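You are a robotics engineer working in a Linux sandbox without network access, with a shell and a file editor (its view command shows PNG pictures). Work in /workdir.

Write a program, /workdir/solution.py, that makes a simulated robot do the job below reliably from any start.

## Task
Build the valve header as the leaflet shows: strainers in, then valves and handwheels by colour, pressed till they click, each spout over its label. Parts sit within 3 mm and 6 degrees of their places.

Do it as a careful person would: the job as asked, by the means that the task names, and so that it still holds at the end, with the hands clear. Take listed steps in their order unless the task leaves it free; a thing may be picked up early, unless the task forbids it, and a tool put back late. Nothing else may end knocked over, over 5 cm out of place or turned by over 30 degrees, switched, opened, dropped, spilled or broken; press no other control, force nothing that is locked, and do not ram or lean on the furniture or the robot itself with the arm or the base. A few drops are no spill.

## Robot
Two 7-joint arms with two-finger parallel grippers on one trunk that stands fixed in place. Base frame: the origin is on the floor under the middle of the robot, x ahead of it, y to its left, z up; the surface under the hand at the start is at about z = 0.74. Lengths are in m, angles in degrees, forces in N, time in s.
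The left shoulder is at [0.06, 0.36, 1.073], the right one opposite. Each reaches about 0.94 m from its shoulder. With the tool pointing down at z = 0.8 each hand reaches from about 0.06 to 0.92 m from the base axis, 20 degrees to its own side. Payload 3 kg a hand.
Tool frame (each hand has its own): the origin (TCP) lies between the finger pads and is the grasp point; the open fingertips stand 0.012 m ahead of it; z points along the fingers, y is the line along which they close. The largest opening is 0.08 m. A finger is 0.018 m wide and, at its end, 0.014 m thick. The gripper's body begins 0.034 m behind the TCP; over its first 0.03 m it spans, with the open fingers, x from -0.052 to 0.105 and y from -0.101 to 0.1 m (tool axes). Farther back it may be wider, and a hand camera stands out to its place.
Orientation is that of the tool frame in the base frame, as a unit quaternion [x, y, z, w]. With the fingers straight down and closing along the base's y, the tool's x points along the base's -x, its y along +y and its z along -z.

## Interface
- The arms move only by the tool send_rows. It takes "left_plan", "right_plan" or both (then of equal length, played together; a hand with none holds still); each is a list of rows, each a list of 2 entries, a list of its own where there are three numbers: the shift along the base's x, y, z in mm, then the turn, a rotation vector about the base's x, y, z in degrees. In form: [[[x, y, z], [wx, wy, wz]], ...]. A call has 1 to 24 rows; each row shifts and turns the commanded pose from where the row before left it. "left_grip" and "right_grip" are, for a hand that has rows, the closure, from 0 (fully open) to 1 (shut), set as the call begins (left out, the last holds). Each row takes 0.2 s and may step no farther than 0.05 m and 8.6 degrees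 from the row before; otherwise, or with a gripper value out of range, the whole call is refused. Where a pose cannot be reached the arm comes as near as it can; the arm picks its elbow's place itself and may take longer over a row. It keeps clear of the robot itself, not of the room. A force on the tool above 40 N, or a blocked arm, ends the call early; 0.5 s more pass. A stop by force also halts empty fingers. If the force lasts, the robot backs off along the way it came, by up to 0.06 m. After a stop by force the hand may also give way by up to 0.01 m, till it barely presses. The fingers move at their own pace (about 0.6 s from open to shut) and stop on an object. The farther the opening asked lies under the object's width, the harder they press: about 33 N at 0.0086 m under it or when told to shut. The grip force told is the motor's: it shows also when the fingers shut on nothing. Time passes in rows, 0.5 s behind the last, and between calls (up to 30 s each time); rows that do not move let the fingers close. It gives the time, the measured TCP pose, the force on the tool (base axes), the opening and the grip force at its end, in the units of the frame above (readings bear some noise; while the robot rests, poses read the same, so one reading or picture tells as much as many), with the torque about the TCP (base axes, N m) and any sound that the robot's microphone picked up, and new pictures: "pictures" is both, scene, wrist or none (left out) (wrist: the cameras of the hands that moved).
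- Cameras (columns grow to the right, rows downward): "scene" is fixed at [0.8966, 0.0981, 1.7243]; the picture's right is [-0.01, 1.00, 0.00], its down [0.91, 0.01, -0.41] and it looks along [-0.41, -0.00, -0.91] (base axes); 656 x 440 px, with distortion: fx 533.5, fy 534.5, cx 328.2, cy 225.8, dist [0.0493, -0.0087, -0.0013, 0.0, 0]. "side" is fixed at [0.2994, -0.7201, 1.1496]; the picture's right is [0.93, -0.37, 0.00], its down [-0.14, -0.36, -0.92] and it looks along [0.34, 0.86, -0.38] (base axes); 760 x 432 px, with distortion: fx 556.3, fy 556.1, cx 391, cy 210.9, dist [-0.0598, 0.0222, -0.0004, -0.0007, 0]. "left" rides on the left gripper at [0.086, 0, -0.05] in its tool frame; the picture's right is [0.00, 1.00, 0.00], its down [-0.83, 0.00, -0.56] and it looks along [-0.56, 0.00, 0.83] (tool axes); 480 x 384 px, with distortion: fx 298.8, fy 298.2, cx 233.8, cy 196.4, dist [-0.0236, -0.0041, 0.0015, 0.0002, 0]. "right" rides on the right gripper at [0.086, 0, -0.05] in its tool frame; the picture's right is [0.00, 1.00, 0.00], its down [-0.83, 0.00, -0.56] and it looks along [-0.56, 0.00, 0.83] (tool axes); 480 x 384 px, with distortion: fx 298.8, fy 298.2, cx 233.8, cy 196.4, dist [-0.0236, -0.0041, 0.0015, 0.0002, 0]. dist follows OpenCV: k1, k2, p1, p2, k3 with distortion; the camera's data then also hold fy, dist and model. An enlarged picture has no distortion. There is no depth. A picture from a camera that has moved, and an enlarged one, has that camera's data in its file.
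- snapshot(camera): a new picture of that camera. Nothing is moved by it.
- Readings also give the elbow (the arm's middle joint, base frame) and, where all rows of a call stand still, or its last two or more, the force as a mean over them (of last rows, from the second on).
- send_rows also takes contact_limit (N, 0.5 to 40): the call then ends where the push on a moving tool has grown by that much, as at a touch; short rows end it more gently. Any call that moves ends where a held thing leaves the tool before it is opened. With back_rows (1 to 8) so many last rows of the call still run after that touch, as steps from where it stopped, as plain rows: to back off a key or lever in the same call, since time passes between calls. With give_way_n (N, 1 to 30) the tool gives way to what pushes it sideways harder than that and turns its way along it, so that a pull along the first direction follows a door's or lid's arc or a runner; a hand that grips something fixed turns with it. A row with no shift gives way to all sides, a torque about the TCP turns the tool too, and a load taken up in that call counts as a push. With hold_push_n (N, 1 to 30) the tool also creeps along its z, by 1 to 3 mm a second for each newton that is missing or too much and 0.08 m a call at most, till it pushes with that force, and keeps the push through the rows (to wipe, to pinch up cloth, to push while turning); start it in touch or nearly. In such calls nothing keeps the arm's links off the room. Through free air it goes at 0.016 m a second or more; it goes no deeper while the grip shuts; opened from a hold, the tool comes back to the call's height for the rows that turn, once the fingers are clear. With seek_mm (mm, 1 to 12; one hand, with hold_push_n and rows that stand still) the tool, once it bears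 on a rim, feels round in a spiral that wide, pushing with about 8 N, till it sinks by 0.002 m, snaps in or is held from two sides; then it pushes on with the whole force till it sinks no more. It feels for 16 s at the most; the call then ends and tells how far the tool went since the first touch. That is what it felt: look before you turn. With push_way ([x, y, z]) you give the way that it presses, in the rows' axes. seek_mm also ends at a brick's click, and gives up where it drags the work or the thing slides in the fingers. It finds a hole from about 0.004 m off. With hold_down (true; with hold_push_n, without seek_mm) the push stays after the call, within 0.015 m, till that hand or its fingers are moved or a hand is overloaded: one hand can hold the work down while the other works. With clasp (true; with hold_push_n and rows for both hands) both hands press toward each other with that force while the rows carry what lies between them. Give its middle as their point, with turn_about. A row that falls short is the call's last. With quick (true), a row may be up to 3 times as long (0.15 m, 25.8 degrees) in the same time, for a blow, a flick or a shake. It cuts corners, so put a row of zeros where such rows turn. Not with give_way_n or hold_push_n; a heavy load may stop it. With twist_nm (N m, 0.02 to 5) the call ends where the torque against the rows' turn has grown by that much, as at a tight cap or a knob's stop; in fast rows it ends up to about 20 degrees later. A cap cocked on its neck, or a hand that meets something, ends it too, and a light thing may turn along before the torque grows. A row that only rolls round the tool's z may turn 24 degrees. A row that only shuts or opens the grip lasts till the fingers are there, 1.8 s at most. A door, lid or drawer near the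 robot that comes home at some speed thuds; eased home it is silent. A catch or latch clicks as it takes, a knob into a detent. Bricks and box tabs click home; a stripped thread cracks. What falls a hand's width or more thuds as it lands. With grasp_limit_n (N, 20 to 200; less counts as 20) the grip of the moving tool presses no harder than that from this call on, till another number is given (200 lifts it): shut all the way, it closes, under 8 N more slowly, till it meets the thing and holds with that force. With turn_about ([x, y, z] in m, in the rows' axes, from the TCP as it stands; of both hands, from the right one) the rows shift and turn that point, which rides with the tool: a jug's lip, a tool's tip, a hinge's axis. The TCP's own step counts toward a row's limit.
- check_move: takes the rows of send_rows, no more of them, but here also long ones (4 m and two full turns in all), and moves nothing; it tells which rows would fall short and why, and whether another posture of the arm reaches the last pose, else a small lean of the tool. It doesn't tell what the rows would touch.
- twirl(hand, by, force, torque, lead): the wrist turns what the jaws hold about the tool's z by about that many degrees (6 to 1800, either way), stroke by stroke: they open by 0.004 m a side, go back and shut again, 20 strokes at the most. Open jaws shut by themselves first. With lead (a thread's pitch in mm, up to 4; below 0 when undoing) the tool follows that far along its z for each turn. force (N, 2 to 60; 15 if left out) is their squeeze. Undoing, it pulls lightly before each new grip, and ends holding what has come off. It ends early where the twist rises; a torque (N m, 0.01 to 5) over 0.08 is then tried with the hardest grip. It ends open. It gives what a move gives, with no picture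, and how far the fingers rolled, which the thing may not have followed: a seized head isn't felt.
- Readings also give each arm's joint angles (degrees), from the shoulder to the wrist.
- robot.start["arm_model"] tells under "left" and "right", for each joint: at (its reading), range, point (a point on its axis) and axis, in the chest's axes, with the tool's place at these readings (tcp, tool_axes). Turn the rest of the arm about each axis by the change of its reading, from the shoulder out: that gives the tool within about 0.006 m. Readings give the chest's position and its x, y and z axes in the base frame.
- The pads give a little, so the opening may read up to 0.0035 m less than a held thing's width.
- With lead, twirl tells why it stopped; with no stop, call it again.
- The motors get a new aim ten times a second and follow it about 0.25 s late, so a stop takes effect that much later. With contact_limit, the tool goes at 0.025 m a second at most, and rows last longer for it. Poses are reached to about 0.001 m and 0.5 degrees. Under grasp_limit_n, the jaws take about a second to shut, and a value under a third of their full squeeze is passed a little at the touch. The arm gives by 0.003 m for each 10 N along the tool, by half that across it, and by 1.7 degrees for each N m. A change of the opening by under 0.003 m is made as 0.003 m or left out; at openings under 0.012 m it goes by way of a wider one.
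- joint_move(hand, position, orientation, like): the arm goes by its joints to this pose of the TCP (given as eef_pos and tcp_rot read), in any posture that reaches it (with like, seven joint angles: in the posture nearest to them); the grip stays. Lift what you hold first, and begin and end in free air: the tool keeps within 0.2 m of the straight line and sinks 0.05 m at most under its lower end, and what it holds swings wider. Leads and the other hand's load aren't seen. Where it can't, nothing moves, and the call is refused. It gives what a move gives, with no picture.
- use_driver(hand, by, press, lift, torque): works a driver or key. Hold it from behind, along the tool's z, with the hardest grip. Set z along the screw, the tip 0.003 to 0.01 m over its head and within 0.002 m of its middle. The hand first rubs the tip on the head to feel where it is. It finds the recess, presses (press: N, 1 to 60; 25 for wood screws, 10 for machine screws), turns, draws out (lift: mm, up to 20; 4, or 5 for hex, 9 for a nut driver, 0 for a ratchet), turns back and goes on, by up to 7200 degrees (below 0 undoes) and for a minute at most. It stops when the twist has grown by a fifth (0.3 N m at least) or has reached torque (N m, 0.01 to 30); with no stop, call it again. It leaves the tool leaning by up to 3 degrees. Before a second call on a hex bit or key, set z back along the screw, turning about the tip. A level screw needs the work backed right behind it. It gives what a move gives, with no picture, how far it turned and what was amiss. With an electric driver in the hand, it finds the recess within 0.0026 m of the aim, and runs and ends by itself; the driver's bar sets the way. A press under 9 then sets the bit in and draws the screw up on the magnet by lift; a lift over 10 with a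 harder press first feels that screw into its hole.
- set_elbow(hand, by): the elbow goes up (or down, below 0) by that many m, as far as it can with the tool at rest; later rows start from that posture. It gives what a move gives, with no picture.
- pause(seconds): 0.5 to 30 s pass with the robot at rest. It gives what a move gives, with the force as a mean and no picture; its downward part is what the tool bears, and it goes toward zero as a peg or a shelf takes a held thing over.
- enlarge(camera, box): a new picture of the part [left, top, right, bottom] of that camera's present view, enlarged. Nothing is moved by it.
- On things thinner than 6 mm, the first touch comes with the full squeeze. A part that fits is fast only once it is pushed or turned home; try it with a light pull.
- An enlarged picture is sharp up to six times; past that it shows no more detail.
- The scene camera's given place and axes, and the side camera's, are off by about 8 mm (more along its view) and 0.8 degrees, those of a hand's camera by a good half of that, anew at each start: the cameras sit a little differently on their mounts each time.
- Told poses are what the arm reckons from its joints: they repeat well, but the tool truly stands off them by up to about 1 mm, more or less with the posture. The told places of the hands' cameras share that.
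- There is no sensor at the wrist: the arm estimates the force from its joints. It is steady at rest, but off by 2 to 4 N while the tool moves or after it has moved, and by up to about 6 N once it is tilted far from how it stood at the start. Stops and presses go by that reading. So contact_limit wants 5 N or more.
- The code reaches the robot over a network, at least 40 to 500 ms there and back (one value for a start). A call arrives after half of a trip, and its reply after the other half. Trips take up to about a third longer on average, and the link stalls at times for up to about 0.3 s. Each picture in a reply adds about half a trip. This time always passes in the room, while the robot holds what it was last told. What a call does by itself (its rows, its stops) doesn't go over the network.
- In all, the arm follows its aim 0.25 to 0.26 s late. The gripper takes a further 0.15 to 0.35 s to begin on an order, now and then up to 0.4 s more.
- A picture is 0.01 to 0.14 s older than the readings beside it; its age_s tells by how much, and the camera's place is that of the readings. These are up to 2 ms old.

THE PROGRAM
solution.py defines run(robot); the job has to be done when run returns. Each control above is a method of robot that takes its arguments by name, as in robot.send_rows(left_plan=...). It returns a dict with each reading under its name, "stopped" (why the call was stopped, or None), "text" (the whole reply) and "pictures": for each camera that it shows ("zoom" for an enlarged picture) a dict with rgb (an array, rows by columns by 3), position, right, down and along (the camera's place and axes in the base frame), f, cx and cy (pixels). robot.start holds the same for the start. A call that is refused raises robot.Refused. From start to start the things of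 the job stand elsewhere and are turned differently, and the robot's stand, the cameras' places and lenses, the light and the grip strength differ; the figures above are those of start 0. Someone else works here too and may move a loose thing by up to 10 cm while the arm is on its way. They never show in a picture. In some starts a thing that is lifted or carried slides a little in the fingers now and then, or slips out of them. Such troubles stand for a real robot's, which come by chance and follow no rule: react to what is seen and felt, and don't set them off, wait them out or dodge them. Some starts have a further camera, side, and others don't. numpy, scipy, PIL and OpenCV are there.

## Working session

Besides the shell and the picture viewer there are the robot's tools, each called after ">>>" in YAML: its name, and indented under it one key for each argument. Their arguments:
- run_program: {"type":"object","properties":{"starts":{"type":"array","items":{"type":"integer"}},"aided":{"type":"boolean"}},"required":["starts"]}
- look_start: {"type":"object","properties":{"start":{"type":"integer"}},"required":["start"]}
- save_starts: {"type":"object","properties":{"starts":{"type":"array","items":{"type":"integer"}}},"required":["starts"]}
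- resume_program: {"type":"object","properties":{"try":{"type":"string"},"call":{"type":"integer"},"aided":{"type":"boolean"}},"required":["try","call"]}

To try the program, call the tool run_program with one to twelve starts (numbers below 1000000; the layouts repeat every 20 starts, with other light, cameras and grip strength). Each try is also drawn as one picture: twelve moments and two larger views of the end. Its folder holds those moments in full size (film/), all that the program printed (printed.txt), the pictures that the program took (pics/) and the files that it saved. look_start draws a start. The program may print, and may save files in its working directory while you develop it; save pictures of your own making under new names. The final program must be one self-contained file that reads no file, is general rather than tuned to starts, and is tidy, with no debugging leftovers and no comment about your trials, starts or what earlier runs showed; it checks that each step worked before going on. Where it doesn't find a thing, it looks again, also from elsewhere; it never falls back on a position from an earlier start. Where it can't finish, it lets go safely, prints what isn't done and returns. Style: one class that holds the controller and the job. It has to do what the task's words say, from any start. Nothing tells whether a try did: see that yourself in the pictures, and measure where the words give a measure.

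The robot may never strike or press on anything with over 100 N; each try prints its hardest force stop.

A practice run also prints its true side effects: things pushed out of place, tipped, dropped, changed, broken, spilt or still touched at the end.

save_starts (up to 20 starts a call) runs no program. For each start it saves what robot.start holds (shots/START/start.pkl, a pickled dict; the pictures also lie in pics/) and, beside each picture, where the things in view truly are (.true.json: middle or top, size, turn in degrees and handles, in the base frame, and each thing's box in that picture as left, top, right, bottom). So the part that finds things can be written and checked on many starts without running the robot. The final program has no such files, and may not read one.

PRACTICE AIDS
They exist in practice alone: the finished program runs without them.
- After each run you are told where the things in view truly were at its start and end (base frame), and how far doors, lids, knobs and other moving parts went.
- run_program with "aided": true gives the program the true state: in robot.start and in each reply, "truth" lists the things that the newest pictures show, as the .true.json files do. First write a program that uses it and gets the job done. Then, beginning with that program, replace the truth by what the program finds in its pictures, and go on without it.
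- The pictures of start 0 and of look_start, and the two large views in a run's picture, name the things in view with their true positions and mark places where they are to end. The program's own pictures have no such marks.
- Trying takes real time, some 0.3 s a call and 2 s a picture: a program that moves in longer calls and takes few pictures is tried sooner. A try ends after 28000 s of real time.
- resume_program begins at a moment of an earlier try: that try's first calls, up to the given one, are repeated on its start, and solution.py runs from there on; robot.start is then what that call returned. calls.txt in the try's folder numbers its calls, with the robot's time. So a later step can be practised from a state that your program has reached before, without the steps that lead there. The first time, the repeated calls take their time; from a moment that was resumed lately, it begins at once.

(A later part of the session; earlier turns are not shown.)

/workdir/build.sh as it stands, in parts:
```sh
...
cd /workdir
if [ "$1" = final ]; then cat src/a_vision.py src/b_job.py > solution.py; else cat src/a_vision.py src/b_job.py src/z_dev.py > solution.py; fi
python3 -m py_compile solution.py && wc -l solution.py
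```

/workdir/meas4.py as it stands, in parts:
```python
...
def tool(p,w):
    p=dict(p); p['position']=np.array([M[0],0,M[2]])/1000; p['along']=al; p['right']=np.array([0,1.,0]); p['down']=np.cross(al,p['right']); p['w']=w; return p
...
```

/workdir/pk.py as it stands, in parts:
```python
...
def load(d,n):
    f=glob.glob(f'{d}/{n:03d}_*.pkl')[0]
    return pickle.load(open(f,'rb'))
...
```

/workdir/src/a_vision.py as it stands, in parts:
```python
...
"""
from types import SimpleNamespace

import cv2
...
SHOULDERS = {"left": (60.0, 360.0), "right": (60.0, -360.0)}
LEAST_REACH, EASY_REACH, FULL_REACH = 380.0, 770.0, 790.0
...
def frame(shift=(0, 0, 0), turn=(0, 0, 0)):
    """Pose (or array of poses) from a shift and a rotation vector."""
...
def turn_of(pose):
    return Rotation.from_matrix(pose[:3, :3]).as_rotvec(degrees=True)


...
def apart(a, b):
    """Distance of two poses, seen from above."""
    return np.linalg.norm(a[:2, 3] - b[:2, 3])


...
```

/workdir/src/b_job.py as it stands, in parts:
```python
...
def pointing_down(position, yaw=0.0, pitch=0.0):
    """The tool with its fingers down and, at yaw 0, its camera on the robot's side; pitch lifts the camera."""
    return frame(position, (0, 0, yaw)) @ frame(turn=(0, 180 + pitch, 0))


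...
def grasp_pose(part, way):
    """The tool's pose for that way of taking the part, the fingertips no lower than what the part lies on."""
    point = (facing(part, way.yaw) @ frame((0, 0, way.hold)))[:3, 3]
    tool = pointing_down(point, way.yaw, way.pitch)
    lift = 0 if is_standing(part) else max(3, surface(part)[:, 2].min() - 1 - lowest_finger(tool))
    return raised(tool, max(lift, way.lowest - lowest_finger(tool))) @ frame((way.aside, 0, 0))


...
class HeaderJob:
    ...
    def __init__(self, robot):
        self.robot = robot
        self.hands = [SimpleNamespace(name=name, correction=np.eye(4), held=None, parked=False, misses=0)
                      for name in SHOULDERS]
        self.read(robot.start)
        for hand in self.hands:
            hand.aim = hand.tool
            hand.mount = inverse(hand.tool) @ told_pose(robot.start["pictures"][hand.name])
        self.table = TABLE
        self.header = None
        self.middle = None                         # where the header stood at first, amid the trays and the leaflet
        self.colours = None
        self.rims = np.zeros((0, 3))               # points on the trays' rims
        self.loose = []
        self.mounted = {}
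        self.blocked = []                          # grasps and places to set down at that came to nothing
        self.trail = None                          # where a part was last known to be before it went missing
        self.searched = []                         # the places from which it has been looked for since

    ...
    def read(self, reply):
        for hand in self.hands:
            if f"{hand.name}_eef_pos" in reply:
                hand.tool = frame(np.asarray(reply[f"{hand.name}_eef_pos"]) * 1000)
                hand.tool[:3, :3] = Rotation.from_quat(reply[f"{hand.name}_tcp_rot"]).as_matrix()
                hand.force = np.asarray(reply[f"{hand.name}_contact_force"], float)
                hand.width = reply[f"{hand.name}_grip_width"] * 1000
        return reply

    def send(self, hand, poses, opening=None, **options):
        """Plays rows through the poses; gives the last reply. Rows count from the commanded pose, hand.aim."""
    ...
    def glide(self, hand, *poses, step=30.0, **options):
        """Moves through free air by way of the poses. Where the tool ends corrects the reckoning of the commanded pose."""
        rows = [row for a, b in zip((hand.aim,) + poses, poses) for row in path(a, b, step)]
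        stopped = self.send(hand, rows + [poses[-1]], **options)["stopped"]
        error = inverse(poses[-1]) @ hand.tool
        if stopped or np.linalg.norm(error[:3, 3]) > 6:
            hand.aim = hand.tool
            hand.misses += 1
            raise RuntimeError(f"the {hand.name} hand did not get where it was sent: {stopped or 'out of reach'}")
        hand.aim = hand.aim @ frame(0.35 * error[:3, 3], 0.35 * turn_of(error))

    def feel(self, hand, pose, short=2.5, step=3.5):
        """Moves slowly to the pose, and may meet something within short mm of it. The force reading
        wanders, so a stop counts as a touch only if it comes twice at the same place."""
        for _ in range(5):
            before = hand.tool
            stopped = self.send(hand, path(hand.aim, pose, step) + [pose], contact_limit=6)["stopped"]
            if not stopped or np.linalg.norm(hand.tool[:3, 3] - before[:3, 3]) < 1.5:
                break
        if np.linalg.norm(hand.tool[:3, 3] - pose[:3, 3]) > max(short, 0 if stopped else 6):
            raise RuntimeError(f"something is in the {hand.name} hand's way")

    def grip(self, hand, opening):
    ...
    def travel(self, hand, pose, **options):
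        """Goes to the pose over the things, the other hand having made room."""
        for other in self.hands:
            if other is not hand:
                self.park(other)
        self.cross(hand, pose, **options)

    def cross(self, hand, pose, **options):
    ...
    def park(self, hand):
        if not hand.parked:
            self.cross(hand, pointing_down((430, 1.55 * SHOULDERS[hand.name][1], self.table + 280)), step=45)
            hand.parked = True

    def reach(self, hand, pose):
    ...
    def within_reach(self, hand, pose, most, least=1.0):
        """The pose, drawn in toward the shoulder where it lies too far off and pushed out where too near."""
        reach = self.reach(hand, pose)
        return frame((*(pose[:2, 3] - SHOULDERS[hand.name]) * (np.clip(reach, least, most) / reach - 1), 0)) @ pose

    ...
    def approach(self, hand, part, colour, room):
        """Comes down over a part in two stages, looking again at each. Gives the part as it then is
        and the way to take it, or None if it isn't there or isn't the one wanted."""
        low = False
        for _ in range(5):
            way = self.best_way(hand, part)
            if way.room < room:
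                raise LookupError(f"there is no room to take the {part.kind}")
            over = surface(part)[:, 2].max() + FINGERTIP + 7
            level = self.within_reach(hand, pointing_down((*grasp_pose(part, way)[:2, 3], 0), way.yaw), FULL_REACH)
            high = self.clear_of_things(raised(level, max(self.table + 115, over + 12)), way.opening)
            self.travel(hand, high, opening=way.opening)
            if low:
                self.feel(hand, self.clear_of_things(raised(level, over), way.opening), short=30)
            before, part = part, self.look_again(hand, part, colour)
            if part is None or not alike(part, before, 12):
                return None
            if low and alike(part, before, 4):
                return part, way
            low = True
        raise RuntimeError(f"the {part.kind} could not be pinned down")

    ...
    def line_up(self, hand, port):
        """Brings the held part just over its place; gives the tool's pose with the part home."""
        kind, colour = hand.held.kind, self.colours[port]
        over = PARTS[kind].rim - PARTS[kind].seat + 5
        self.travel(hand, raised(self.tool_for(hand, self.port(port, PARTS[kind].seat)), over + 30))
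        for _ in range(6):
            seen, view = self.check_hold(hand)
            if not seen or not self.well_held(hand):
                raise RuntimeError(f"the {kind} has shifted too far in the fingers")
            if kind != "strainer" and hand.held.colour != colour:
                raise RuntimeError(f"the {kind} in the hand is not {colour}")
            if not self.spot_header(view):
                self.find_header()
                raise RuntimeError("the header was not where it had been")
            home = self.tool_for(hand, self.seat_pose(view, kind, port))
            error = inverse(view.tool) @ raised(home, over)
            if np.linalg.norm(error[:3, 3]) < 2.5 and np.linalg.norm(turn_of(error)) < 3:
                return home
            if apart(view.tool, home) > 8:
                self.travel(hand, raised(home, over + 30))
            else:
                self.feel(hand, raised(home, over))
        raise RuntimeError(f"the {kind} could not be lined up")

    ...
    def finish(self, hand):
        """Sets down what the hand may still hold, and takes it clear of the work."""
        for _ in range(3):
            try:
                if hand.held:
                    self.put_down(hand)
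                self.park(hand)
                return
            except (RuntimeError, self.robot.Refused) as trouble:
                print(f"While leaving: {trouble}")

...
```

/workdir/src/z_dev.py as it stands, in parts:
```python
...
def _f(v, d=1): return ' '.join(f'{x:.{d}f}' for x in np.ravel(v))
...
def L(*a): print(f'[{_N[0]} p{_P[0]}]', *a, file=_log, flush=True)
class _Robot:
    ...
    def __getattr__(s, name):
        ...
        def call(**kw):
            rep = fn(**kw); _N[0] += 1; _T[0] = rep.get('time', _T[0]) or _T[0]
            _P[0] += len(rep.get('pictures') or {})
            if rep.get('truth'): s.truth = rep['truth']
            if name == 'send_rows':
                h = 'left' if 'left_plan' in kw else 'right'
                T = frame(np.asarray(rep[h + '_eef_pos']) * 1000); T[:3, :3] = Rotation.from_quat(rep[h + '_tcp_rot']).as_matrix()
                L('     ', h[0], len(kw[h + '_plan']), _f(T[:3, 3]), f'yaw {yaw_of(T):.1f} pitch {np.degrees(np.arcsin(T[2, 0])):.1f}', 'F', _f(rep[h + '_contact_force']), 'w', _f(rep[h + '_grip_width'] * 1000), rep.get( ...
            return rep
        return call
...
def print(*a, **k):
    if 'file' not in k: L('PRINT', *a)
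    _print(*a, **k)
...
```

```bash
cd /workdir && ls runs | tail -8; ls runs/032_start11; head -c 1500 runs/032_start11/calls.txt; echo; grep -n "PRINT" runs/032_start11/log.txt
```

```text
030_start6
030_start9
031_start11
031_start3
031_start6
032_start11
032_start16
032_start3
calls.txt
film
film.png
log.txt
mounts.pkl
pics
printed.txt
solution.py
1 4.6 s send_rows
2 8.1 s send_rows
3 8.4 s snapshot
4 11.4 s send_rows
5 11.6 s snapshot
6 14.0 s send_rows
7 14.3 s snapshot
8 19.7 s send_rows
9 25.4 s send_rows
10 28.4 s send_rows
11 28.7 s snapshot
12 31.7 s send_rows
13 31.9 s snapshot
14 34.3 s send_rows
15 34.5 s snapshot
16 41.1 s send_rows
17 41.3 s snapshot
18 42.7 s enlarge
19 43.2 s enlarge
20 43.6 s enlarge
21 44.0 s enlarge
22 44.4 s enlarge
23 44.8 s enlarge
24 45.2 s enlarge
25 45.6 s enlarge
26 48.0 s send_rows
27 48.2 s snapshot
28 48.6 s enlarge
29 50.2 s send_rows
30 55.8 s send_rows
31 56.1 s snapshot
32 57.5 s send_rows
33 61.5 s send_rows
34 62.8 s send_rows
35 66.3 s send_rows
36 67.9 s send_rows
37 69.2 s send_rows
38 70.6 s send_rows
39 73.4 s pause
40 73.6 s snapshot
41 74.7 s send_rows
42 76.3 s send_rows
43 81.8 s send_rows
44 82.8 s send_rows
45 88.3 s send_rows
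46 90.4 s send_rows
47 90.7 s snapshot
48 91.1 s enlarge
49 92.5 s enlarge
50 93.0 s enlarge
51 93.4 s enlarge
52 93.8 s enlarge
53 94.3 s enlarge
54 97.8 s enlarge
55 98.2 s enlarge
56 98.7 s enlarge
57 99.1 s enlarge
58 99.5 s enlarge
59 104.6 s send_rows
60 110.2 s send_rows
61 112.3 s send_rows
62 112.5 s snapshot
63 112.9 s enlarge
64 114.5 s send_rows
65 120.0 s send_rows
66 121.2 s send_rows
67 121.4 s snapshot
68 121.8 s enlarge
69 123.3 s send_rows
70 127.1 s send_rows
71 128.8 s send_rows
72 132.4 s send_rows
73 135.3 s send_rows
74 135.6 s snapshot
75 135.9 s enlarge
76 140.0 s send_rows
77 140.3 s snapshot
78 140.7 s enlarge
63:[42 p18] PRINT strainer 1: the strainer slipped out of the right hand
161:[110 p45] PRINT strainer 2: the strainer slipped out of the right hand
267:[187 p66] PRINT strainer 3: the strainer slipped out of the right hand
285:[193 p71] PRINT strainer 3 has to wait: there is no room to take the strainer
291:[193 p71] PRINT strainer 4 has to wait: there is no room to take the strainer
341:[219 p87] PRINT strainer 3: something is in the right hand's way
363:[235 p91] PRINT strainer 3: something is in the right hand's way
380:[246 p95] PRINT strainer 3: something is in the right hand's way
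401:[261 p99] PRINT strainer 3: something is in the left hand's way
422:[275 p103] PRINT strainer 3: something is in the right hand's way
443:[290 p107] PRINT strainer 3: something is in the left hand's way
533:[358 p124] PRINT strainer 4: the right hand did not get where it was sent: out of reach
568:[377 p134] PRINT strainer 4: the right hand did not get where it was sent: out of reach
579:[385 p136] PRINT strainer 4: something is in the right hand's way
583:[386 p136] PRINT strainer 4: the right hand did not get where it was sent: out of reach
587:[387 p136] PRINT strainer 4: the right hand did not get where it was sent: out of reach
591:[388 p136] PRINT strainer 4: the right hand did not get where it was sent: out of reach
600:[394 p138] PRINT strainer 4: something is in the right hand's way
604:[395 p138] PRINT strainer 4: the right hand did not get where it was sent: out of reach
718:[485 p161] PRINT Not done: valve 1, valve 2, valve 3, valve 4, wheel 1, wheel 2, wheel 3, wheel 4
719:[485 p161] PRINT calls 485 time 1059 cpu 82
```

```bash
cd /workdir && sed -n 505,660p runs/032_start11/log.txt | cut -c1-190
```

```text
[338 p120]   HELD strainer 0.73 was 0.3 -0.0 -35.3 r 0.0 -0.0 -0.1 now -0.2 -0.2 -34.5 r -0.4 -0.2 -0.1
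[338 p120]   header True 681.5 170.7 739.0 r -0.1 -0.0 6.7 ERR -0.3 0.3 -1.0 yaw 7 tilt 0 copper
[339 p120]       l 16 676.6 210.3 853.8 yaw 6.9 pitch 0.2 F -0.5 1.2 0.2 w 15.9  
[341 p122]   HELD strainer 0.76 was -0.2 -0.2 -34.5 r -0.4 -0.2 -0.1 now -0.1 -0.2 -34.6 r -0.3 0.2 -0.1
[341 p122]   header True 681.4 171.0 739.0 r -0.1 -0.0 6.8 ERR -0.4 0.6 -1.0 yaw 7 tilt 0 copper
[341 p122]   HOME 676.8 210.8 823.5 r 0.4 -0.2 6.8
[342 p122]       l 3 676.4 210.5 851.2 yaw 6.9 pitch -0.3 F -0.7 1.5 -0.4 w 15.9  
[343 p122]       l 3 676.6 210.7 848.5 yaw 6.9 pitch -0.3 F -0.8 1.7 -0.8 w 15.9  
[344 p122]       l 3 676.5 210.9 844.7 yaw 6.9 pitch -0.3 F -0.3 1.0 -0.2 w 15.9  
[345 p122]       l 3 676.8 210.8 842.4 yaw 6.9 pitch -0.3 F -0.1 0.9 -0.1 w 15.9  
[346 p122]       l 3 676.7 210.8 839.3 yaw 6.9 pitch -0.3 F -0.1 1.2 0.3 w 15.9  
[347 p122]       l 3 676.6 210.7 835.4 yaw 6.9 pitch -0.3 F 0.1 0.6 0.9 w 15.9  
[348 p122]       l 3 676.4 210.6 833.0 yaw 6.4 pitch -0.1 F 0.0 0.8 0.6 w 15.9  
[349 p122]       l 3 676.6 210.5 830.4 yaw 6.4 pitch -0.1 F -0.3 0.5 0.8 w 15.9  
[350 p122]       l 2 676.5 211.2 828.0 yaw 6.4 pitch -0.1 F -0.5 -0.2 0.4 w 15.9  
[351 p122]       l 2 675.8 211.2 828.2 yaw 6.4 pitch -0.2 F 1.1 -1.0 -0.3 w 15.9  
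[352 p122]       l 1 675.7 211.3 828.1 yaw 6.4 pitch -0.2 F 0.1 0.1 0.0 w 31.9  
[353 p122]       l 7 675.9 210.9 872.9 yaw 6.4 pitch -0.2 F -0.2 -0.3 -1.4 w 31.9  
[354 p123]   header True 681.3 170.9 738.6 r -0.1 0.0 6.7 ERR -0.5 0.5 -1.4 yaw 7 tilt 0 copper
[355 p124]   MOUNTED strainer 2 0.89 -0.0 0.3 50.0 r -0.1 -0.7 0.0 ERR -0.6 -0.1 -1.5 yaw 116 tilt 180 mesh s
[355 p124] install strainer 3 -20
[355 p124]   WAY left cost 29.4 room -3.9 yaw 26.0 pitch -28 hold 28 end False open 32 aside 0 high False
[355 p124]   WAY right cost 29.1 room -0.3 yaw 4.0 pitch 0 hold 19 end False open 32 aside 0 high True
[355 p124] pick right strainer None 0.55 762.3 -42.7 757.1 r 122.9 9.1 -122.9 None -20
[355 p124]   WAY right cost 29.1 room -0.3 yaw 4.0 pitch 0 hold 19 end False open 32 aside 0 high True
[356 p124]       l 17 429.1 558.2 1018.2 yaw -0.1 pitch -0.3 F 1.0 -1.0 0.3 w 31.9  
[357 p124]       r 24 686.2 -139.3 889.7 yaw 3.0 pitch 0.2 F 0.3 0.1 0.6 w 32.5  
[358 p124]       r 12 743.0 -48.9 861.4 yaw 3.8 pitch 0.0 F 2.4 1.2 2.7 w 32.5  
[358 p124] PRINT strainer 4: the right hand did not get where it was sent: out of reach
[358 p124]   WAY left cost 29.4 room -3.9 yaw 26.0 pitch -28 hold 28 end False open 32 aside 0 high False
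[358 p124]   WAY right cost 29.1 room -0.3 yaw 4.0 pitch 0 hold 19 end False open 32 aside 0 high True
[358 p124] pick right strainer None 0.55 762.3 -42.7 757.1 r 122.9 9.1 -122.9 None -20
[358 p124]   WAY right cost 29.1 room -0.3 yaw 4.0 pitch 0 hold 19 end False open 32 aside 0 high True
[359 p124]       r 3 743.5 -48.8 855.9 yaw 3.8 pitch -0.1 F 0.9 0.4 2.4 w 32.5  
[361 p126]     zoomfit strainer None -0.04 743.4 -45.4 757.3 tilt 90 head -171
[361 p126]     zoomfit strainer None 0.28 746.4 -51.3 752.4 tilt 90 head -157
[361 p126]   confirm 1 strainer None -0.05 743.6 -45.3 757.0 tilt 90 head -170 -> None 
[362 p127]     zoomfit strainer None 0.33 668.9 -69.2 769.6 tilt 0 head -0
[362 p127]   confirm 0 strainer None 0.50 669.1 -69.3 768.7 tilt 0 head 0 -> None 
[363 p128]     zoomfit strainer None 0.32 716.9 -57.3 767.6 tilt 0 head 0
[363 p128]   confirm 0 strainer None 0.47 716.4 -57.3 768.6 tilt 0 head 0 -> None 
[364 p129]     zoomfit strainer None 0.22 658.3 -21.4 758.4 tilt 0 head -0
[364 p129]   confirm 0 strainer None 0.31 659.1 -21.5 758.1 tilt 0 head -0 -> None 
[365 p130]     zoomfit strainer None 0.13 692.4 -23.6 768.6 tilt 0 head -0
[365 p130]   confirm 0 strainer None 0.30 692.6 -23.6 768.7 tilt 0 head 0 -> None 
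[366 p131]   confirm 1 strainer None 0.59 738.7 -56.5 757.0 tilt 90 head -172 -> strainer None 0.82 740.1 -56.5 754.1 tilt 90 head -172 ERR -0.9 0.5 0.1 yaw 188 tilt 90 mesh s
[367 p132]     zoomfit strainer None 0.24 756.6 -53.8 746.9 tilt 90 head 13
[367 p132]     zoomfit strainer None 0.55 750.2 -55.5 747.6 tilt 90 head 11
[367 p132]   confirm 1 strainer None 0.31 756.4 -53.7 747.2 tilt 90 head -167 -> strainer None 0.55 750.2 -55.5 747.6 tilt 90 head 11 ERR 9.2 1.5 -6.4 yaw 188 tilt 90 mesh s
[367 p132]   AGAIN strainer None 0.82 740.1 -56.5 754.1 tilt 90 head -172
[367 p132]   WAY right cost 38.6 room -2.5 yaw 8.0 pitch 0 hold 19 end False open 32 aside 0 high True
[368 p132]       r 3 740.4 -58.7 855.1 yaw 7.8 pitch -0.1 F 2.1 0.6 0.4 w 32.5  
[369 p132]       r 24 740.4 -58.8 794.8 yaw 7.8 pitch -0.3 F 1.5 -1.4 1.4 w 32.5  
[370 p132]       r 7 740.5 -58.8 788.2 yaw 7.8 pitch -0.3 F 0.3 -0.6 3.8 w 32.5  
[372 p134]   confirm 1 strainer None 0.82 740.9 -56.2 753.7 tilt 90 head -172 -> strainer None 0.93 740.8 -56.3 753.8 tilt 90 head -172 ERR -0.2 0.7 -0.2 yaw 188 tilt 90 mesh s
[372 p134]   AGAIN strainer None 0.93 740.8 -56.3 753.8 tilt 90 head -172
[373 p134]       r 3 740.5 -58.9 788.3 yaw 7.8 pitch -0.3 F 0.2 -0.8 3.9 w 32.5  
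[374 p134]       r 15 741.4 -58.3 766.6 yaw 7.8 pitch -0.1 F 0.1 0.5 1.7 w 32.5  
[375 p134]       r 1 741.4 -58.3 767.1 yaw 7.8 pitch -0.3 F 1.4 0.5 4.0 w 15.3  
[376 p134]       r 16 741.2 -58.2 875.5 yaw 7.8 pitch -0.3 F 3.0 -0.2 1.4 w 15.3  
[376 p134] put_down right
[376 p134]   DOWN 422.0 205.7 761.2 yaw -28 pitch 2 part tilt 88
[377 p134]       r 23 593.2 63.0 875.8 yaw -8.6 pitch 1.0 F 1.2 -0.6 1.8 w 15.3  
[377 p134] PRINT strainer 4: the right hand did not get where it was sent: out of reach
[377 p134] put_down right
[377 p134]   DOWN 422.0 -34.3 761.2 yaw 137 pitch 2 part tilt 88
[378 p134]       r 24 452.7 -17.8 874.0 yaw 111.0 pitch 1.1 F 1.4 0.6 1.4 w 15.3  
[379 p134]       r 7 422.3 -34.3 873.9 yaw 136.6 pitch 2.0 F 2.5 -0.7 4.1 w 15.3  
[381 p136]   HELD strainer 0.73 was 18.6 0.0 -13.4 r 126.8 -0.4 -127.4 now 18.0 -0.1 -13.7 r 125.6 -0.4 -128.7
[381 p136]   DOWN 422.0 -34.3 761.5 yaw -43 pitch 2 part tilt 87
[382 p136]       r 24 422.0 -34.3 873.9 yaw 35.7 pitch 0.2 F 1.4 -1.4 0.7 w 15.3  
[383 p136]       r 18 422.5 -34.3 841.7 yaw -43.0 pitch 1.9 F 1.3 -0.7 2.0 w 15.3  
[384 p136]       r 24 422.7 -35.7 800.4 yaw -42.5 pitch 2.4 F 1.0 -0.4 2.6 w 15.3  
[385 p136]       r 10 424.1 -36.8 793.3 yaw -42.6 pitch 2.9 F 3.0 1.3 1.5 w 15.3  
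[385 p136] PRINT strainer 4: something is in the right hand's way
[385 p136] put_down right
[385 p136]   DOWN 467.0 -94.3 761.5 yaw -52 pitch 2 part tilt 87
[386 p136]       r 13 469.0 -97.9 900.1 yaw -51.1 pitch 3.1 F 1.7 -2.8 -0.4 w 15.3  
[386 p136] PRINT strainer 4: the right hand did not get where it was sent: out of reach
[386 p136] put_down right
[386 p136]   DOWN 467.0 265.7 761.5 yaw -28 pitch 2 part tilt 87
[387 p136]       r 21 468.9 65.5 888.9 yaw -40.6 pitch 2.4 F 1.4 -0.1 1.8 w 15.3  
[387 p136] PRINT strainer 4: the right hand did not get where it was sent: out of reach
[387 p136] put_down right
[387 p136]   DOWN 467.0 145.7 761.5 yaw -34 pitch 2 part tilt 87
[388 p136]       r 7 468.9 69.4 888.8 yaw -40.1 pitch 2.9 F 0.9 -0.4 0.6 w 15.3  
[388 p136] PRINT strainer 4: the right hand did not get where it was sent: out of reach
[388 p136] put_down right
[388 p136]   DOWN 467.0 25.7 761.5 yaw -42 pitch 2 part tilt 87
[389 p136]       r 5 466.8 25.5 874.2 yaw -41.1 pitch 1.9 F 0.9 -1.9 2.8 w 15.1  
[391 p138]   HELD strainer 0.80 was 18.0 -0.1 -13.7 r 125.6 -0.4 -128.7 now 17.9 -0.0 -13.7 r 125.6 -0.3 -128.6
[391 p138]   DOWN 467.0 25.7 761.4 yaw -42 pitch 2 part tilt 87
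[392 p138]       r 4 467.4 25.2 841.6 yaw -41.6 pitch 1.9 F 1.4 -0.4 2.5 w 15.1  
[393 p138]       r 24 467.8 24.0 829.6 yaw -41.1 pitch 2.4 F 0.7 -0.6 2.8 w 15.1  
[394 p138]       r 10 468.5 22.3 817.4 yaw -40.7 pitch 2.8 F 3.3 0.3 2.4 w 15.1  
[394 p138] PRINT strainer 4: something is in the right hand's way
[394 p138] put_down right
[394 p138]   DOWN 467.0 205.7 761.4 yaw -31 pitch 2 part tilt 87
[395 p138]       r 18 469.1 96.2 923.7 yaw -36.0 pitch 3.1 F 2.7 0.2 1.1 w 15.1  
[395 p138] PRINT strainer 4: the right hand did not get where it was sent: out of reach
[395 p138] put_down right
[395 p138]   DOWN 467.0 -34.3 761.4 yaw 134 pitch 2 part tilt 87
[396 p138]       r 24 466.9 7.8 890.7 yaw 80.1 pitch 0.7 F 2.2 0.9 4.3 w 15.1  
[397 p138]       r 11 467.1 -34.3 875.3 yaw 133.2 pitch 1.9 F 1.5 -0.1 2.7 w 15.1  
[399 p140]   HELD strainer 0.76 was 17.9 -0.0 -13.7 r 125.6 -0.3 -128.6 now 17.9 -0.1 -14.2 r 125.4 -0.0 -128.5
[399 p140]   DOWN 467.0 -34.3 761.9 yaw 134 pitch 2 part tilt 87
[400 p140]       r 4 466.8 -33.9 842.5 yaw 133.7 pitch 1.9 F 1.3 -0.6 2.0 w 15.1  
[401 p140]       r 24 466.0 -34.0 781.3 yaw 133.7 pitch 1.9 F 2.8 -1.0 2.7 w 15.1  
[402 p140]       r 10 466.3 -33.7 767.8 yaw 133.7 pitch 1.9 F 2.5 1.3 2.6 w 15.1  
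[403 p140]       r 12 466.5 -33.8 762.6 yaw 133.7 pitch 1.9 F 1.8 -0.8 0.9 w 15.0  stopped in row 7 (right hand): the force on the tool changed
[404 p140]       r 1 466.6 -33.8 762.7 yaw 133.7 pitch 1.9 F 2.0 -0.8 1.7 w 31.9  
[405 p140]       r 9 465.9 -32.8 823.0 yaw 133.7 pitch 1.9 F 1.9 -1.2 0.3 w 31.9  
[405 p140]   WAY left cost 6.6 room 7.6 yaw -46.0 pitch 0 hold 19 end False open 32 aside 0 high False
[405 p140]   WAY right cost 3.8 room 6.1 yaw 128.0 pitch -28 hold 19 end False open 32 aside 0 high False
[405 p140] pick left strainer None 0.93 454.5 -21.2 747.8 r 34.8 81.5 -36.5 None -20
[405 p140]   WAY left cost 6.6 room 7.6 yaw -46.0 pitch 0 hold 19 end False open 32 aside 0 high False
[406 p140]       r 24 433.8 -492.1 999.6 yaw 16.7 pitch 0.1 F 2.3 -0.9 1.7 w 31.9  
[407 p140]       r 7 429.4 -557.3 1018.3 yaw -0.0 pitch 0.0 F 1.7 -0.5 1.7 w 31.9  
[408 p140]       l 24 461.7 57.6 885.8 yaw -39.0 pitch 0.0 F 0.5 1.4 -0.1 w 31.9  
[409 p140]       l 11 467.4 -35.0 853.6 yaw -46.1 pitch -0.0 F 0.2 1.2 1.3 w 31.9  
[411 p142]     zoomfit strainer None 0.29 467.2 -34.5 748.7 tilt 87 head -49
[411 p142]   confirm 1 strainer None 0.38 467.2 -34.6 749.1 tilt 87 head -47 -> strainer None 0.67 469.1 -33.2 747.0 tilt 87 head -47 ERR 0.1 -0.2 -2.0 yaw -46 tilt 90 mesh s
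[411 p142]   AGAIN strainer None 0.67 469.1 -33.2 747.0 tilt 87 head -47
[411 p142]   WAY left cost 6.6 room 7.5 yaw -46.0 pitch 0 hold 19 end False open 32 aside 0 high False
[412 p142]       l 3 468.8 -33.2 853.3 yaw -45.9 pitch -0.0 F 0.1 0.7 0.8 w 31.9  
[413 p142]       l 24 469.3 -32.6 794.1 yaw -46.0 pitch -0.0 F 0.2 0.5 0.3 w 31.9  
[414 p142]       l 12 468.8 -32.7 776.2 yaw -45.9 pitch -0.0 F 0.6 -0.3 1.3 w 31.9  
[416 p144]   confirm 1 strainer None 0.75 469.3 -33.2 747.1 tilt 87 head -47 -> strainer None 0.78 468.8 -32.9 747.6 tilt 87 head -47 ERR -0.2 0.1 -1.4 yaw -46 tilt 90 mesh s
[416 p144]   AGAIN strainer None 0.78 468.8 -32.9 747.6 tilt 87 head -47
[417 p144]       l 3 468.9 -32.5 775.2 yaw -45.9 pitch -0.0 F 0.3 -0.2 1.3 w 31.9  
[418 p144]       l 18 468.7 -33.0 751.4 yaw -45.9 pitch -0.0 F 0.4 0.5 2.0 w 31.9  
[419 p144]       l 1 468.8 -32.5 751.4 yaw -45.9 pitch -0.0 F 0.1 0.6 4.1 w 15.6  
[420 p144]       l 17 468.7 -32.0 868.0 yaw -45.9 pitch -0.0 F 0.8 1.0 -2.3 w 15.4  
[420 p144] put_down left
[420 p144]   DOWN 467.0 -34.3 751.9 yaw -139 pitch 6 part tilt 87
[421 p144]       l 20 467.1 -33.5 867.9 yaw -139.1 pitch 5.8 F -0.9 1.0 0.1 w 15.4  
[423 p146]   HELD strainer 0.69 was 19.2 -0.0 -2.8 r -130.7 -0.3 123.5 now 18.2 -0.0 -3.8 r -127.1 -0.0 126.9
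[423 p146]   DOWN 467.0 -34.3 751.6 yaw -139 pitch 2 part tilt 88
[424 p146]       l 4 467.3 -34.2 831.6 yaw -139.1 pitch 1.9 F 0.9 0.0 0.7 w 15.4  
[425 p146]       l 24 467.5 -35.1 770.7 yaw -139.1 pitch 1.9 F -0.1 0.7 0.6 w 15.4  
[426 p146]       l 10 467.3 -34.7 757.4 yaw -139.1 pitch 1.9 F 0.0 0.3 0.6 w 15.4  
[427 p146]       l 12 467.5 -34.7 752.2 yaw -139.1 pitch 1.9 F 0.9 0.6 0.7 w 15.4  stopped in row 7 (left hand): the force on the tool changed 
[428 p146]       l 1 467.5 -34.7 752.2 yaw -139.1 pitch 1.9 F 0.8 0.7 0.8 w 31.5  
[429 p146]       l 9 465.7 -35.3 811.7 yaw -139.1 pitch 1.9 F -0.4 0.2 -1.2 w 31.5  
[429 p146]   WAY left cost 3.2 room 7.5 yaw -140.0 pitch -28 hold 19 end False open 32 aside 0 high False
[429 p146]   WAY right cost 6.5 room 7.5 yaw 40.0 pitch 0 hold 19 end False open 32 aside 0 high False
[429 p146] pick left strainer None 0.78 453.8 -46.5 747.8 r -31.5 84.0 31.7 None -20
[429 p146]   WAY left cost 3.2 room 7.5 yaw -140.0 pitch -28 hold 19 end False open 32 aside 0 high False
[430 p146]       l 5 467.3 -34.0 854.0 yaw -140.0 pitch -0.0 F 0.5 0.9 1.0 w 31.5  
[432 p148]   confirm 1 strainer None 0.41 467.7 -33.6 748.4 tilt 88 head 44 -> strainer None 0.79 468.0 -31.9 750.8 tilt 88 head 40 ERR 1.0 1.1 1.8 yaw 41 tilt 90 mesh s
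[432 p148]   AGAIN strainer None 0.79 468.0 -31.9 750.8 tilt 88 head 40
[432 p148]   WAY left cost 3.2 room 7.5 yaw -140.0 pitch -28 hold 19 end False open 32 aside 0 high False
[433 p148]       l 3 467.8 -31.5 853.6 yaw -140.0 pitch -0.0 F 0.3 0.2 0.6 w 31.5  
[434 p148]       l 24 467.8 -31.8 793.9 yaw -140.0 pitch -0.0 F 1.2 0.4 1.6 w 31.5  
[435 p148]       l 11 467.9 -31.6 778.6 yaw -140.0 pitch -0.0 F 0.5 0.3 1.6 w 31.5  
[437 p150]   confirm 1 strainer None 0.71 467.8 -32.0 750.8 tilt 88 head 41 -> strainer None 0.83 467.1 -32.8 748.0 tilt 88 head 41 ERR 0.1 0.2 -1.0 yaw 41 tilt 90 mesh s
```

```bash
cd /workdir && cp solution.py tmp/solution_drop_backup.py && cat > solution.py <<'EOF'
import numpy as np
def show(tag, r):
    print(tag, {k: np.round(r[k], 3).tolist() for k in r if k.startswith('right') and ('joint' in k or 'elbow' in k or 'pos' in k or 'rot' in k)}, r.get('stopped'))
def run(robot):
    r = robot.start
    show('start', r)
    print(list(r))
    print(robot.check_move(right_plan=[[[0, 80, 0], [0, 0, 0]]])['text'])
    print(robot.check_move(right_plan=[[[0, -100, -100], [0, 0, 0]]])['text'])
    r = robot.send_rows(right_plan=[[[0, -40, 10], [0, 0, 2.7]]] * 15 + [[[0, 0, 0], [0, 0, 0]]])
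    show('park', r)
    r = robot.send_rows(right_plan=[[[0, 40, -10], [0, 0, -2.7]]] * 15 + [[[0, 20, 0], [0, 0, 0]]] * 4)
    show('back', r)
    print(r['text'][:1200])
    r = robot.send_rows(right_plan=[[[0, -40, 10], [0, 0, 2.7]]] * 15 + [[[0, 0, 0], [0, 0, 0]]])
    show('park', r)
    try:
        r = robot.joint_move(hand='right', position=[0.5423, -0.2527, 1.0474], orientation=[0, 1, 0, 0], like=[6.9, -7.6, 5.6, 131.0, 0.9, 56.5, 11.9])
        show('joint', r)
        print(r['text'][:1200])
    except robot.Refused as e:
        print('refused', e)
    r = robot.send_rows(right_plan=[[[-5, 27, -10], [0, 0, -2.7]]] * 15 + [[[0, 0, 0], [0, 0, 0]]])
    show('again', r)
EOF
```

```text
(no output)
```

>>> resume_program:
  try: "032_start11"
  call: 388
  aided: true

```text
start 11: the program ran to its end; ended at 868 s after 7 calls; force stops 0; side effects: strainer is still touched; picture: runs/033_start11/film.png
truly, at the start (base frame, m): copper header middle [0.663, 0.168, 0.778], turned -83.0 degrees; mesh strainer middle [0.734, -0.062, 0.764], turned -93.0 degrees; mesh strainer middle [0.731, -0.108, 0.764], turned -93.0 degrees; mesh strainer middle [0.729, -0.154, 0.764], turned -93.0 degrees; mesh strainer middle [0.727, -0.2, 0.764], turned -93.0 degrees; red push-fit valve middle [0.712, 0.435, 0.781], turned -90.0 degrees; red handwheel middle [0.675, -0.083, 0.753], turned -93.0 degrees; blue push-fit valve middle [0.622, 0.535, 0.781], turned -90.0 degrees; blue handwheel middle [0.604, -0.17, 0.753], turned -93.0 degrees; yellow push-fit valve middle [0.712, 0.535, 0.781], turned -90.0 degrees; yellow handwheel middle [0.67, -0.173, 0.753], turned -93.0 degrees; green push-fit valve middle [0.622, 0.435, 0.781], turned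 -90.0 degrees; green handwheel middle [0.609, -0.08, 0.753], turned -93.0 degrees; handwheel tray middle [0.664, -0.128, 0.747], turned -93.0 degrees; valve tray middle [0.665, 0.485, 0.747], turned -90.0 degrees
truly, at the end (base frame, m): copper header middle [0.662, 0.168, 0.778], turned -83.0 degrees; mesh strainer middle [0.677, 0.211, 0.809], turned 26.0 degrees; mesh strainer middle [0.696, 0.051, 0.809], turned -86.0 degrees; mesh strainer middle [0.687, 0.131, 0.809], turned -97.0 degrees; mesh strainer middle [0.467, 0.153, 0.884], turned 143.0 degrees; red push-fit valve middle [0.712, 0.435, 0.781], turned -90.0 degrees; red handwheel middle [0.675, -0.084, 0.753], turned -93.0 degrees; blue push-fit valve middle [0.622, 0.535, 0.781], turned -90.0 degrees; blue handwheel middle [0.604, -0.17, 0.753], turned -93.0 degrees; yellow push-fit valve middle [0.712, 0.535, 0.781], turned -90.0 degrees; yellow handwheel middle [0.67, -0.174, 0.753], turned -93.0 degrees; green push-fit valve middle [0.622, 0.435, 0.781], turned -90.0 degrees; green handwheel middle [0.609, -0.08, 0.753], turned -93.0 degrees; valve tray middle [0.665, 0.485, 0.747], turned -90.0 degrees; handwheel tray middle [0.665, -0.128, 0.747], turned -93.0 degrees; header leaflet middle [0.89, 0.168, 0.873], turned -87.0 degrees
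888], 'right_tcp_rot': [0.342, 0.939, 0.006, -0.024], 'right_joint angles': [67.9, 32.2, -19.1, 102.9, 17.5, 47.9, 79.6], 'right_elbow': [0.173, -0.153, 1.299], "right joints allow a turn about the tool's z of": [60.0, -330.0]} None
time: 857.3
left_eef_pos: [0.4294, 0.5579, 1.0181]
left_tcp_rot: [0.001, 1.0, -0.002, 0.003]
left_contact_force: [0.8, 0.3, -0.2]
left_moment: [-0.29, 0.12, -0.28]
left_grip_width: 0.0319
left_finger_force: 0.1
left_joint angles: [0.6, -20.8, -28.5, 146.6, -11.9, 52.4, -19.1]
left_elbow: [0.0159, 0.3999, 1.3941]
right_eef_pos: [0.4685, 0.1486, 0.8885]
right_tcp_rot: [0.342, 0.939, 0.006, -0.024]
right_contact_force: [1.5, -2.8, 1.2]
right_moment: [0.36, 0.01, -0.01]
right_grip_width: 0.0151
right_finger_force: 32.6
right_joint angles: [67.9, 32.2, -19.1, 102.9, 17.5, 47.9, 79.6]
right_elbow: [0.1731, -0.1529, 1.299]
right joints allow a turn about the tool's z of: [60.0, -330.0]
chest position: [0.0, -0.0001, 1.073]
chest axes: [[1.0, 0.0001, 0.0], [-0.0001, 1.0, 0.0002], [0.0, -0.0002, 1.0]]
park {'right_eef_pos': [0.469, -0.452, 1.039], 'right_tcp_rot': [-0.003, 1.0, -0.003, -0.024], 'right_joint angles': [39.8, -28.7, -49.1, 142.0, -24.7, 62.9, 6.9], 'right_elbow': [0.02, -0.475, 1.376], "right joints allow a turn about the tool's z of": [120.0, -250.0]} None
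joint {'right_eef_pos': [0.543, -0.252, 1.047], 'right_tcp_rot': [0.002, 1.0, 0.0, -0.002], 'right_joint angles': [7.5, -7.4, 5.0, 130.8, 0.9, 56.8, 12.1], 'right_elbow': [0.1, -0.348, 1.397]} None
time: 863.7
left_eef_pos: [0.4293, 0.5583, 1.018]
left_tcp_rot: [0.001, 1.0, -0.002, 0.002]
left_contact_force: [-0.1, 0.2, 0.0]
left_moment: [0.0, 0.09, -0.13]
left_grip_width: 0.0319
left_finger_force: 0.0
left_joint angles: [0.6, -20.8, -28.5, 146.5, -11.9, 52.4, -19.1]
left_elbow: [0.0159, 0.3999, 1.3941]
right_eef_pos: [0.5428, -0.2521, 1.0469]
right_tcp_rot: [0.002, 1.0, 0.0, -0.002]
right_contact_force: [1.6, 0.1, 0.1]
right_moment: [0.07, 0.07, -0.17]
right_grip_width: 0.0151
right_finger_force: 33.3
right_joint angles: [7.5, -7.4, 5.0, 130.8, 0.9, 56.8, 12.1]
right_elbow: [0.1, -0.348, 1.3971]
chest position: [0.0, 0.0002, 1.073]
chest axes: [[1.0, 0.0001, 0.0], [-0.0001, 1.0, 0.0], [0.0, 0.0, 1.0]]
again {'right_eef_pos': [0.467, 0.152, 0.897], 'right_tcp_rot': [0.344, 0.939, 0.0, -0.002], 'right_joint angles': [36.8, 31.1, 16.3, 102.8, -11.0, 47.6, 98.6], 'right_elbow': [0.231, -0.203, 1.303], "right joints allow a turn about the tool's z of": [60.0, -330.0]} None
```

```bash
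cd /workdir && head -c 3500 runs/033_start11/printed.txt; python3 - <<'EOF'
import pickle,glob
s=pickle.load(open(sorted(glob.glob('/workdir/shots/*/start.pkl'))[0],'rb'))
for j in s['arm_model']['right']['joints'] if 'joints' in s['arm_model']['right'] else []: print(j)
print(s['arm_model']['right'].keys())
EOF
```

```text
start {'right_eef_pos': [0.469, 0.069, 0.889], 'right_tcp_rot': [0.343, 0.939, 0.006, -0.025], 'right_joint angles': [163.9, -50.3, -111.3, 113.7, -53.5, 58.1, 118.8], 'right_elbow': [0.333, -0.359, 1.252], "right joints allow a turn about the tool's z of": [0.0, -330.0]} None
['stopped', 'text', 'time', 'left_eef_pos', 'left_tcp_rot', 'left_contact_force', 'left_moment', 'left_grip_width', 'left_finger_force', 'left_joint angles', 'left_elbow', 'right_eef_pos', 'right_tcp_rot', 'right_contact_force', 'right_moment', 'right_grip_width', 'right_finger_force', 'right_joint angles', 'right_elbow', 'right hand out of reach, approached as far as the arm can', "right joints allow a turn about the tool's z of", 'chest position', 'chest axes', 'truth', 'pictures', 'arm_model']
right hand would fall short: row 1 (row 1: joint 1, 7 at its end (1 is at the shoulder); short by 0.078 m and 0.0 degrees; another posture of the arm reaches the last pose)
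every row is in reach
park {'right_eef_pos': [0.468, -0.531, 1.039], 'right_tcp_rot': [-0.005, 1.0, 0.0, -0.025], 'right_joint angles': [65.7, -67.3, -69.8, 133.4, -58.9, 90.8, 22.0], 'right_elbow': [0.015, -0.647, 1.221], "right joints allow a turn about the tool's z of": [130.0, -240.0]} None
back {'right_eef_pos': [0.468, 0.149, 0.888], 'right_tcp_rot': [0.342, 0.939, 0.006, -0.024], 'right_joint angles': [67.9, 32.2, -19.1, 102.9, 17.5, 47.9, 79.6], 'right_elbow': [0.173, -0.153, 1.299], "right joints allow a turn about the tool's z of": [60.0, -330.0]} None
time: 857.3
left_eef_pos: [0.4294, 0.5579, 1.0181]
left_tcp_rot: [0.001, 1.0, -0.002, 0.003]
left_contact_force: [0.8, 0.3, -0.2]
left_moment: [-0.29, 0.12, -0.28]
left_grip_width: 0.0319
left_finger_force: 0.1
left_joint angles: [0.6, -20.8, -28.5, 146.6, -11.9, 52.4, -19.1]
left_elbow: [0.0159, 0.3999, 1.3941]
right_eef_pos: [0.4685, 0.1486, 0.8885]
right_tcp_rot: [0.342, 0.939, 0.006, -0.024]
right_contact_force: [1.5, -2.8, 1.2]
right_moment: [0.36, 0.01, -0.01]
right_grip_width: 0.0151
right_finger_force: 32.6
right_joint angles: [67.9, 32.2, -19.1, 102.9, 17.5, 47.9, 79.6]
right_elbow: [0.1731, -0.1529, 1.299]
right joints allow a turn about the tool's z of: [60.0, -330.0]
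chest position: [0.0, -0.0001, 1.073]
chest axes: [[1.0, 0.0001, 0.0], [-0.0001, 1.0, 0.0002], [0.0, -0.0002, 1.0]]
park {'right_eef_pos': [0.469, -0.452, 1.039], 'right_tcp_rot': [-0.003, 1.0, -0.003, -0.024], 'right_joint angles': [39.8, -28.7, -49.1, 142.0, -24.7, 62.9, 6.9], 'right_elbow': [0.02, -0.475, 1.376], "right joints allow a turn about the tool's z of": [120.0, -250.0]} None
joint {'right_eef_pos': [0.543, -0.252, 1.047], 'right_tcp_rot': [0.002, 1.0, 0.0, -0.002], 'right_joint angles': [7.5, -7.4, 5.0, 130.8, 0.9, 56.8, 12.1], 'right_elbow': [0.1, -0.348, 1.397]} None
time: 863.7
left_eef_pos: [0.4293, 0.5583, 1.018]
left_tcp_rot: [0.001, 1.0, -0.002, 0.002]
left_contact_force: [-0.1, 0.2, 0.0]
left_moment: [0.0, 0.09, -0.13]
left_grip_width: 0.0319
left_finger_force: 0.0
left_joint angles: [0.6, -20.8, -28.5, 146.5, -11.9, 52.4, -19.1]
left_elbow: [0.0159, 0.3999, 1.3941]
right_eef_pos: [0.5428, -0.2521, 1.0469]
right_tcp_rot: [0.002, 1.0, 0.0, -0.002]
right_contact_force: [1.6, 0.1, 0.1]
right_moment: [0.07, 0.07, -0.17]
right_grip_width: 0.0151
right_finger_force: 33.3
right_joint angles: [7.5, -7.4, 5.0, 130.8, 0.9, 56.8, 12.1]
right_elbow: [0.1, -0.348, 1.3971]
chest position: [0.0, 0.0002, 1.073]
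chest axes: [[1.0, 0.0001, 0.0], [-0.0001, 1.0, 0.0], dict_keys(['at', 'range', 'point', 'axis', 'slides', 'tcp', 'tool_axes'])
```

```bash
cd /workdir && cp -r src tmp/src_before_unwind && python3 - <<'EOF'
import re
p='src/b_job.py'; s=open(p).read()
def rep(a,b):
    global s
    assert s.count(a)==1, (s.count(a), a)
    s=s.replace(a,b)
rep('''        self.hands = [SimpleNamespace(name=name, correction=np.eye(4), held=None, parked=False, misses=0)
                      for name in SHOULDERS]
''','''        self.hands = [SimpleNamespace(name=name, posture=list(robot.start[f"{name}_joint angles"]), held=None,
                                      correction=np.eye(4), parked=False, cramped=False, misses=0)
                      for name in SHOULDERS]
''')
rep('''                hand.width = reply[f"{hand.name}_grip_width"] * 1000
''','''                hand.width = reply[f"{hand.name}_grip_width"] * 1000
                shoulder = np.subtract(reply[f"{hand.name}_joint angles"], hand.posture)[:3]
                hand.cramped |= np.abs(shoulder).max() > 90
''')
rep('''        """Moves through free air by way of the poses. Where the tool ends corrects the reckoning of the commanded pose."""
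''','''        """Moves through free air by way of the poses. Where the tool ends corrects the reckoning of its aim."""
''')
rep('''            hand.aim = hand.tool
            hand.misses += 1
            raise RuntimeError(f"the {hand.name} hand did not get where it was sent: {stopped or 'out of reach'}")
        hand.aim = hand.aim @ frame(0.35 * error[:3, 3], 0.35 * turn_of(error))
''','''            self.fell_short(hand, stopped or "out of reach")
        hand.aim = hand.aim @ frame(0.35 * error[:3, 3], 0.35 * turn_of(error))

    def fell_short(self, hand, why):
        hand.aim, hand.cramped, hand.misses = hand.tool, True, hand.misses + 1
        raise RuntimeError(f"the {hand.name} hand did not get where it was sent: {why}")
''')
rep('''        if np.linalg.norm(hand.tool[:3, 3] - pose[:3, 3]) > max(short, 0 if stopped else 6):
            raise RuntimeError(f"something is in the {hand.name} hand's way")
''','''        left = np.linalg.norm(hand.tool[:3, 3] - pose[:3, 3])
        if stopped and left > short:
            raise RuntimeError(f"something is in the {hand.name} hand's way")
        if left > max(short, 6):
            self.fell_short(hand, "out of reach")
''')
rep('''        for other in self.hands:
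            if other is not hand:
                self.park(other)
''','''        for each in self.hands:
            if each is not hand or hand.cramped:
                self.park(each)
''')
rep('''        if not hand.parked:
            self.cross(hand, pointing_down((430, 1.55 * SHOULDERS[hand.name][1], self.table + 280)), step=45)
            hand.parked = True
''','''        """Takes the hand out to its side. An arm that fell short or wound itself up gets its first posture back."""
        pose = pointing_down((430, 1.55 * SHOULDERS[hand.name][1], self.table + 280))
        if not hand.parked:
            self.cross(hand, pose, step=45)
        if hand.cramped:
            with suppress(self.robot.Refused):
                self.read(self.robot.joint_move(hand=hand.name, position=(pose[:3, 3] / 1000).tolist(),
                                                orientation=[0.0, 1.0, 0.0, 0.0], like=hand.posture))
                hand.aim = hand.tool
        hand.parked, hand.cramped = True, False
''')
rep('''            level = self.within_reach(hand, pointing_down((*grasp_pose(part, way)[:2, 3], 0), way.yaw), FULL_REACH)
''','''            straight = pointing_down((*grasp_pose(part, way)[:2, 3], 0), way.yaw)
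            level = self.within_reach(hand, straight, FULL_REACH)
''')
rep('''            if low:
                self.feel(hand, self.clear_of_things''','''            if low and apart(level, straight) < 8:             # from farther aside, a finger would hide the part
                self.feel(hand, self.clear_of_things''')
rep('''        for _ in range(3):
            try:
                if hand.held:''','''        for _ in range(6):
            try:
                if hand.held:''')
open(p,'w').write(s)
p='src/a_vision.py'; s=open(p).read()
rep('''from types import SimpleNamespace
''','''from contextlib import suppress
from types import SimpleNamespace
''')
open(p,'w').write(s)
p='src/z_dev.py'; s=open(p).read()
rep('''rep.get('heard', ''), (rep['stopped'] or '')[:60])
''','''rep.get('heard', ''), (rep['stopped'] or '')[:60], 'Q', _f(rep[h + '_joint angles'], 0))
            if name == 'joint_move': L('JOINT', kw['hand'], _f(rep[kw['hand'] + '_joint angles'], 0), _f(np.array(rep[kw['hand'] + '_eef_pos']) * 1000))
''')
open(p,'w').write(s)
EOF
awk 'length>120{print FILENAME": "FNR": "length}' src/a_vision.py src/b_job.py; grep -n "ndimage" src/*.py; python3 -m pyflakes --version 2>/dev/null; ./build.sh
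```

```text
src/b_job.py: 392: 122
src/b_job.py: 455: 121
src/b_job.py: 527: 128
src/b_job.py: 692: 125
src/a_vision.py:14:from scipy import ndimage
1625 solution.py
```

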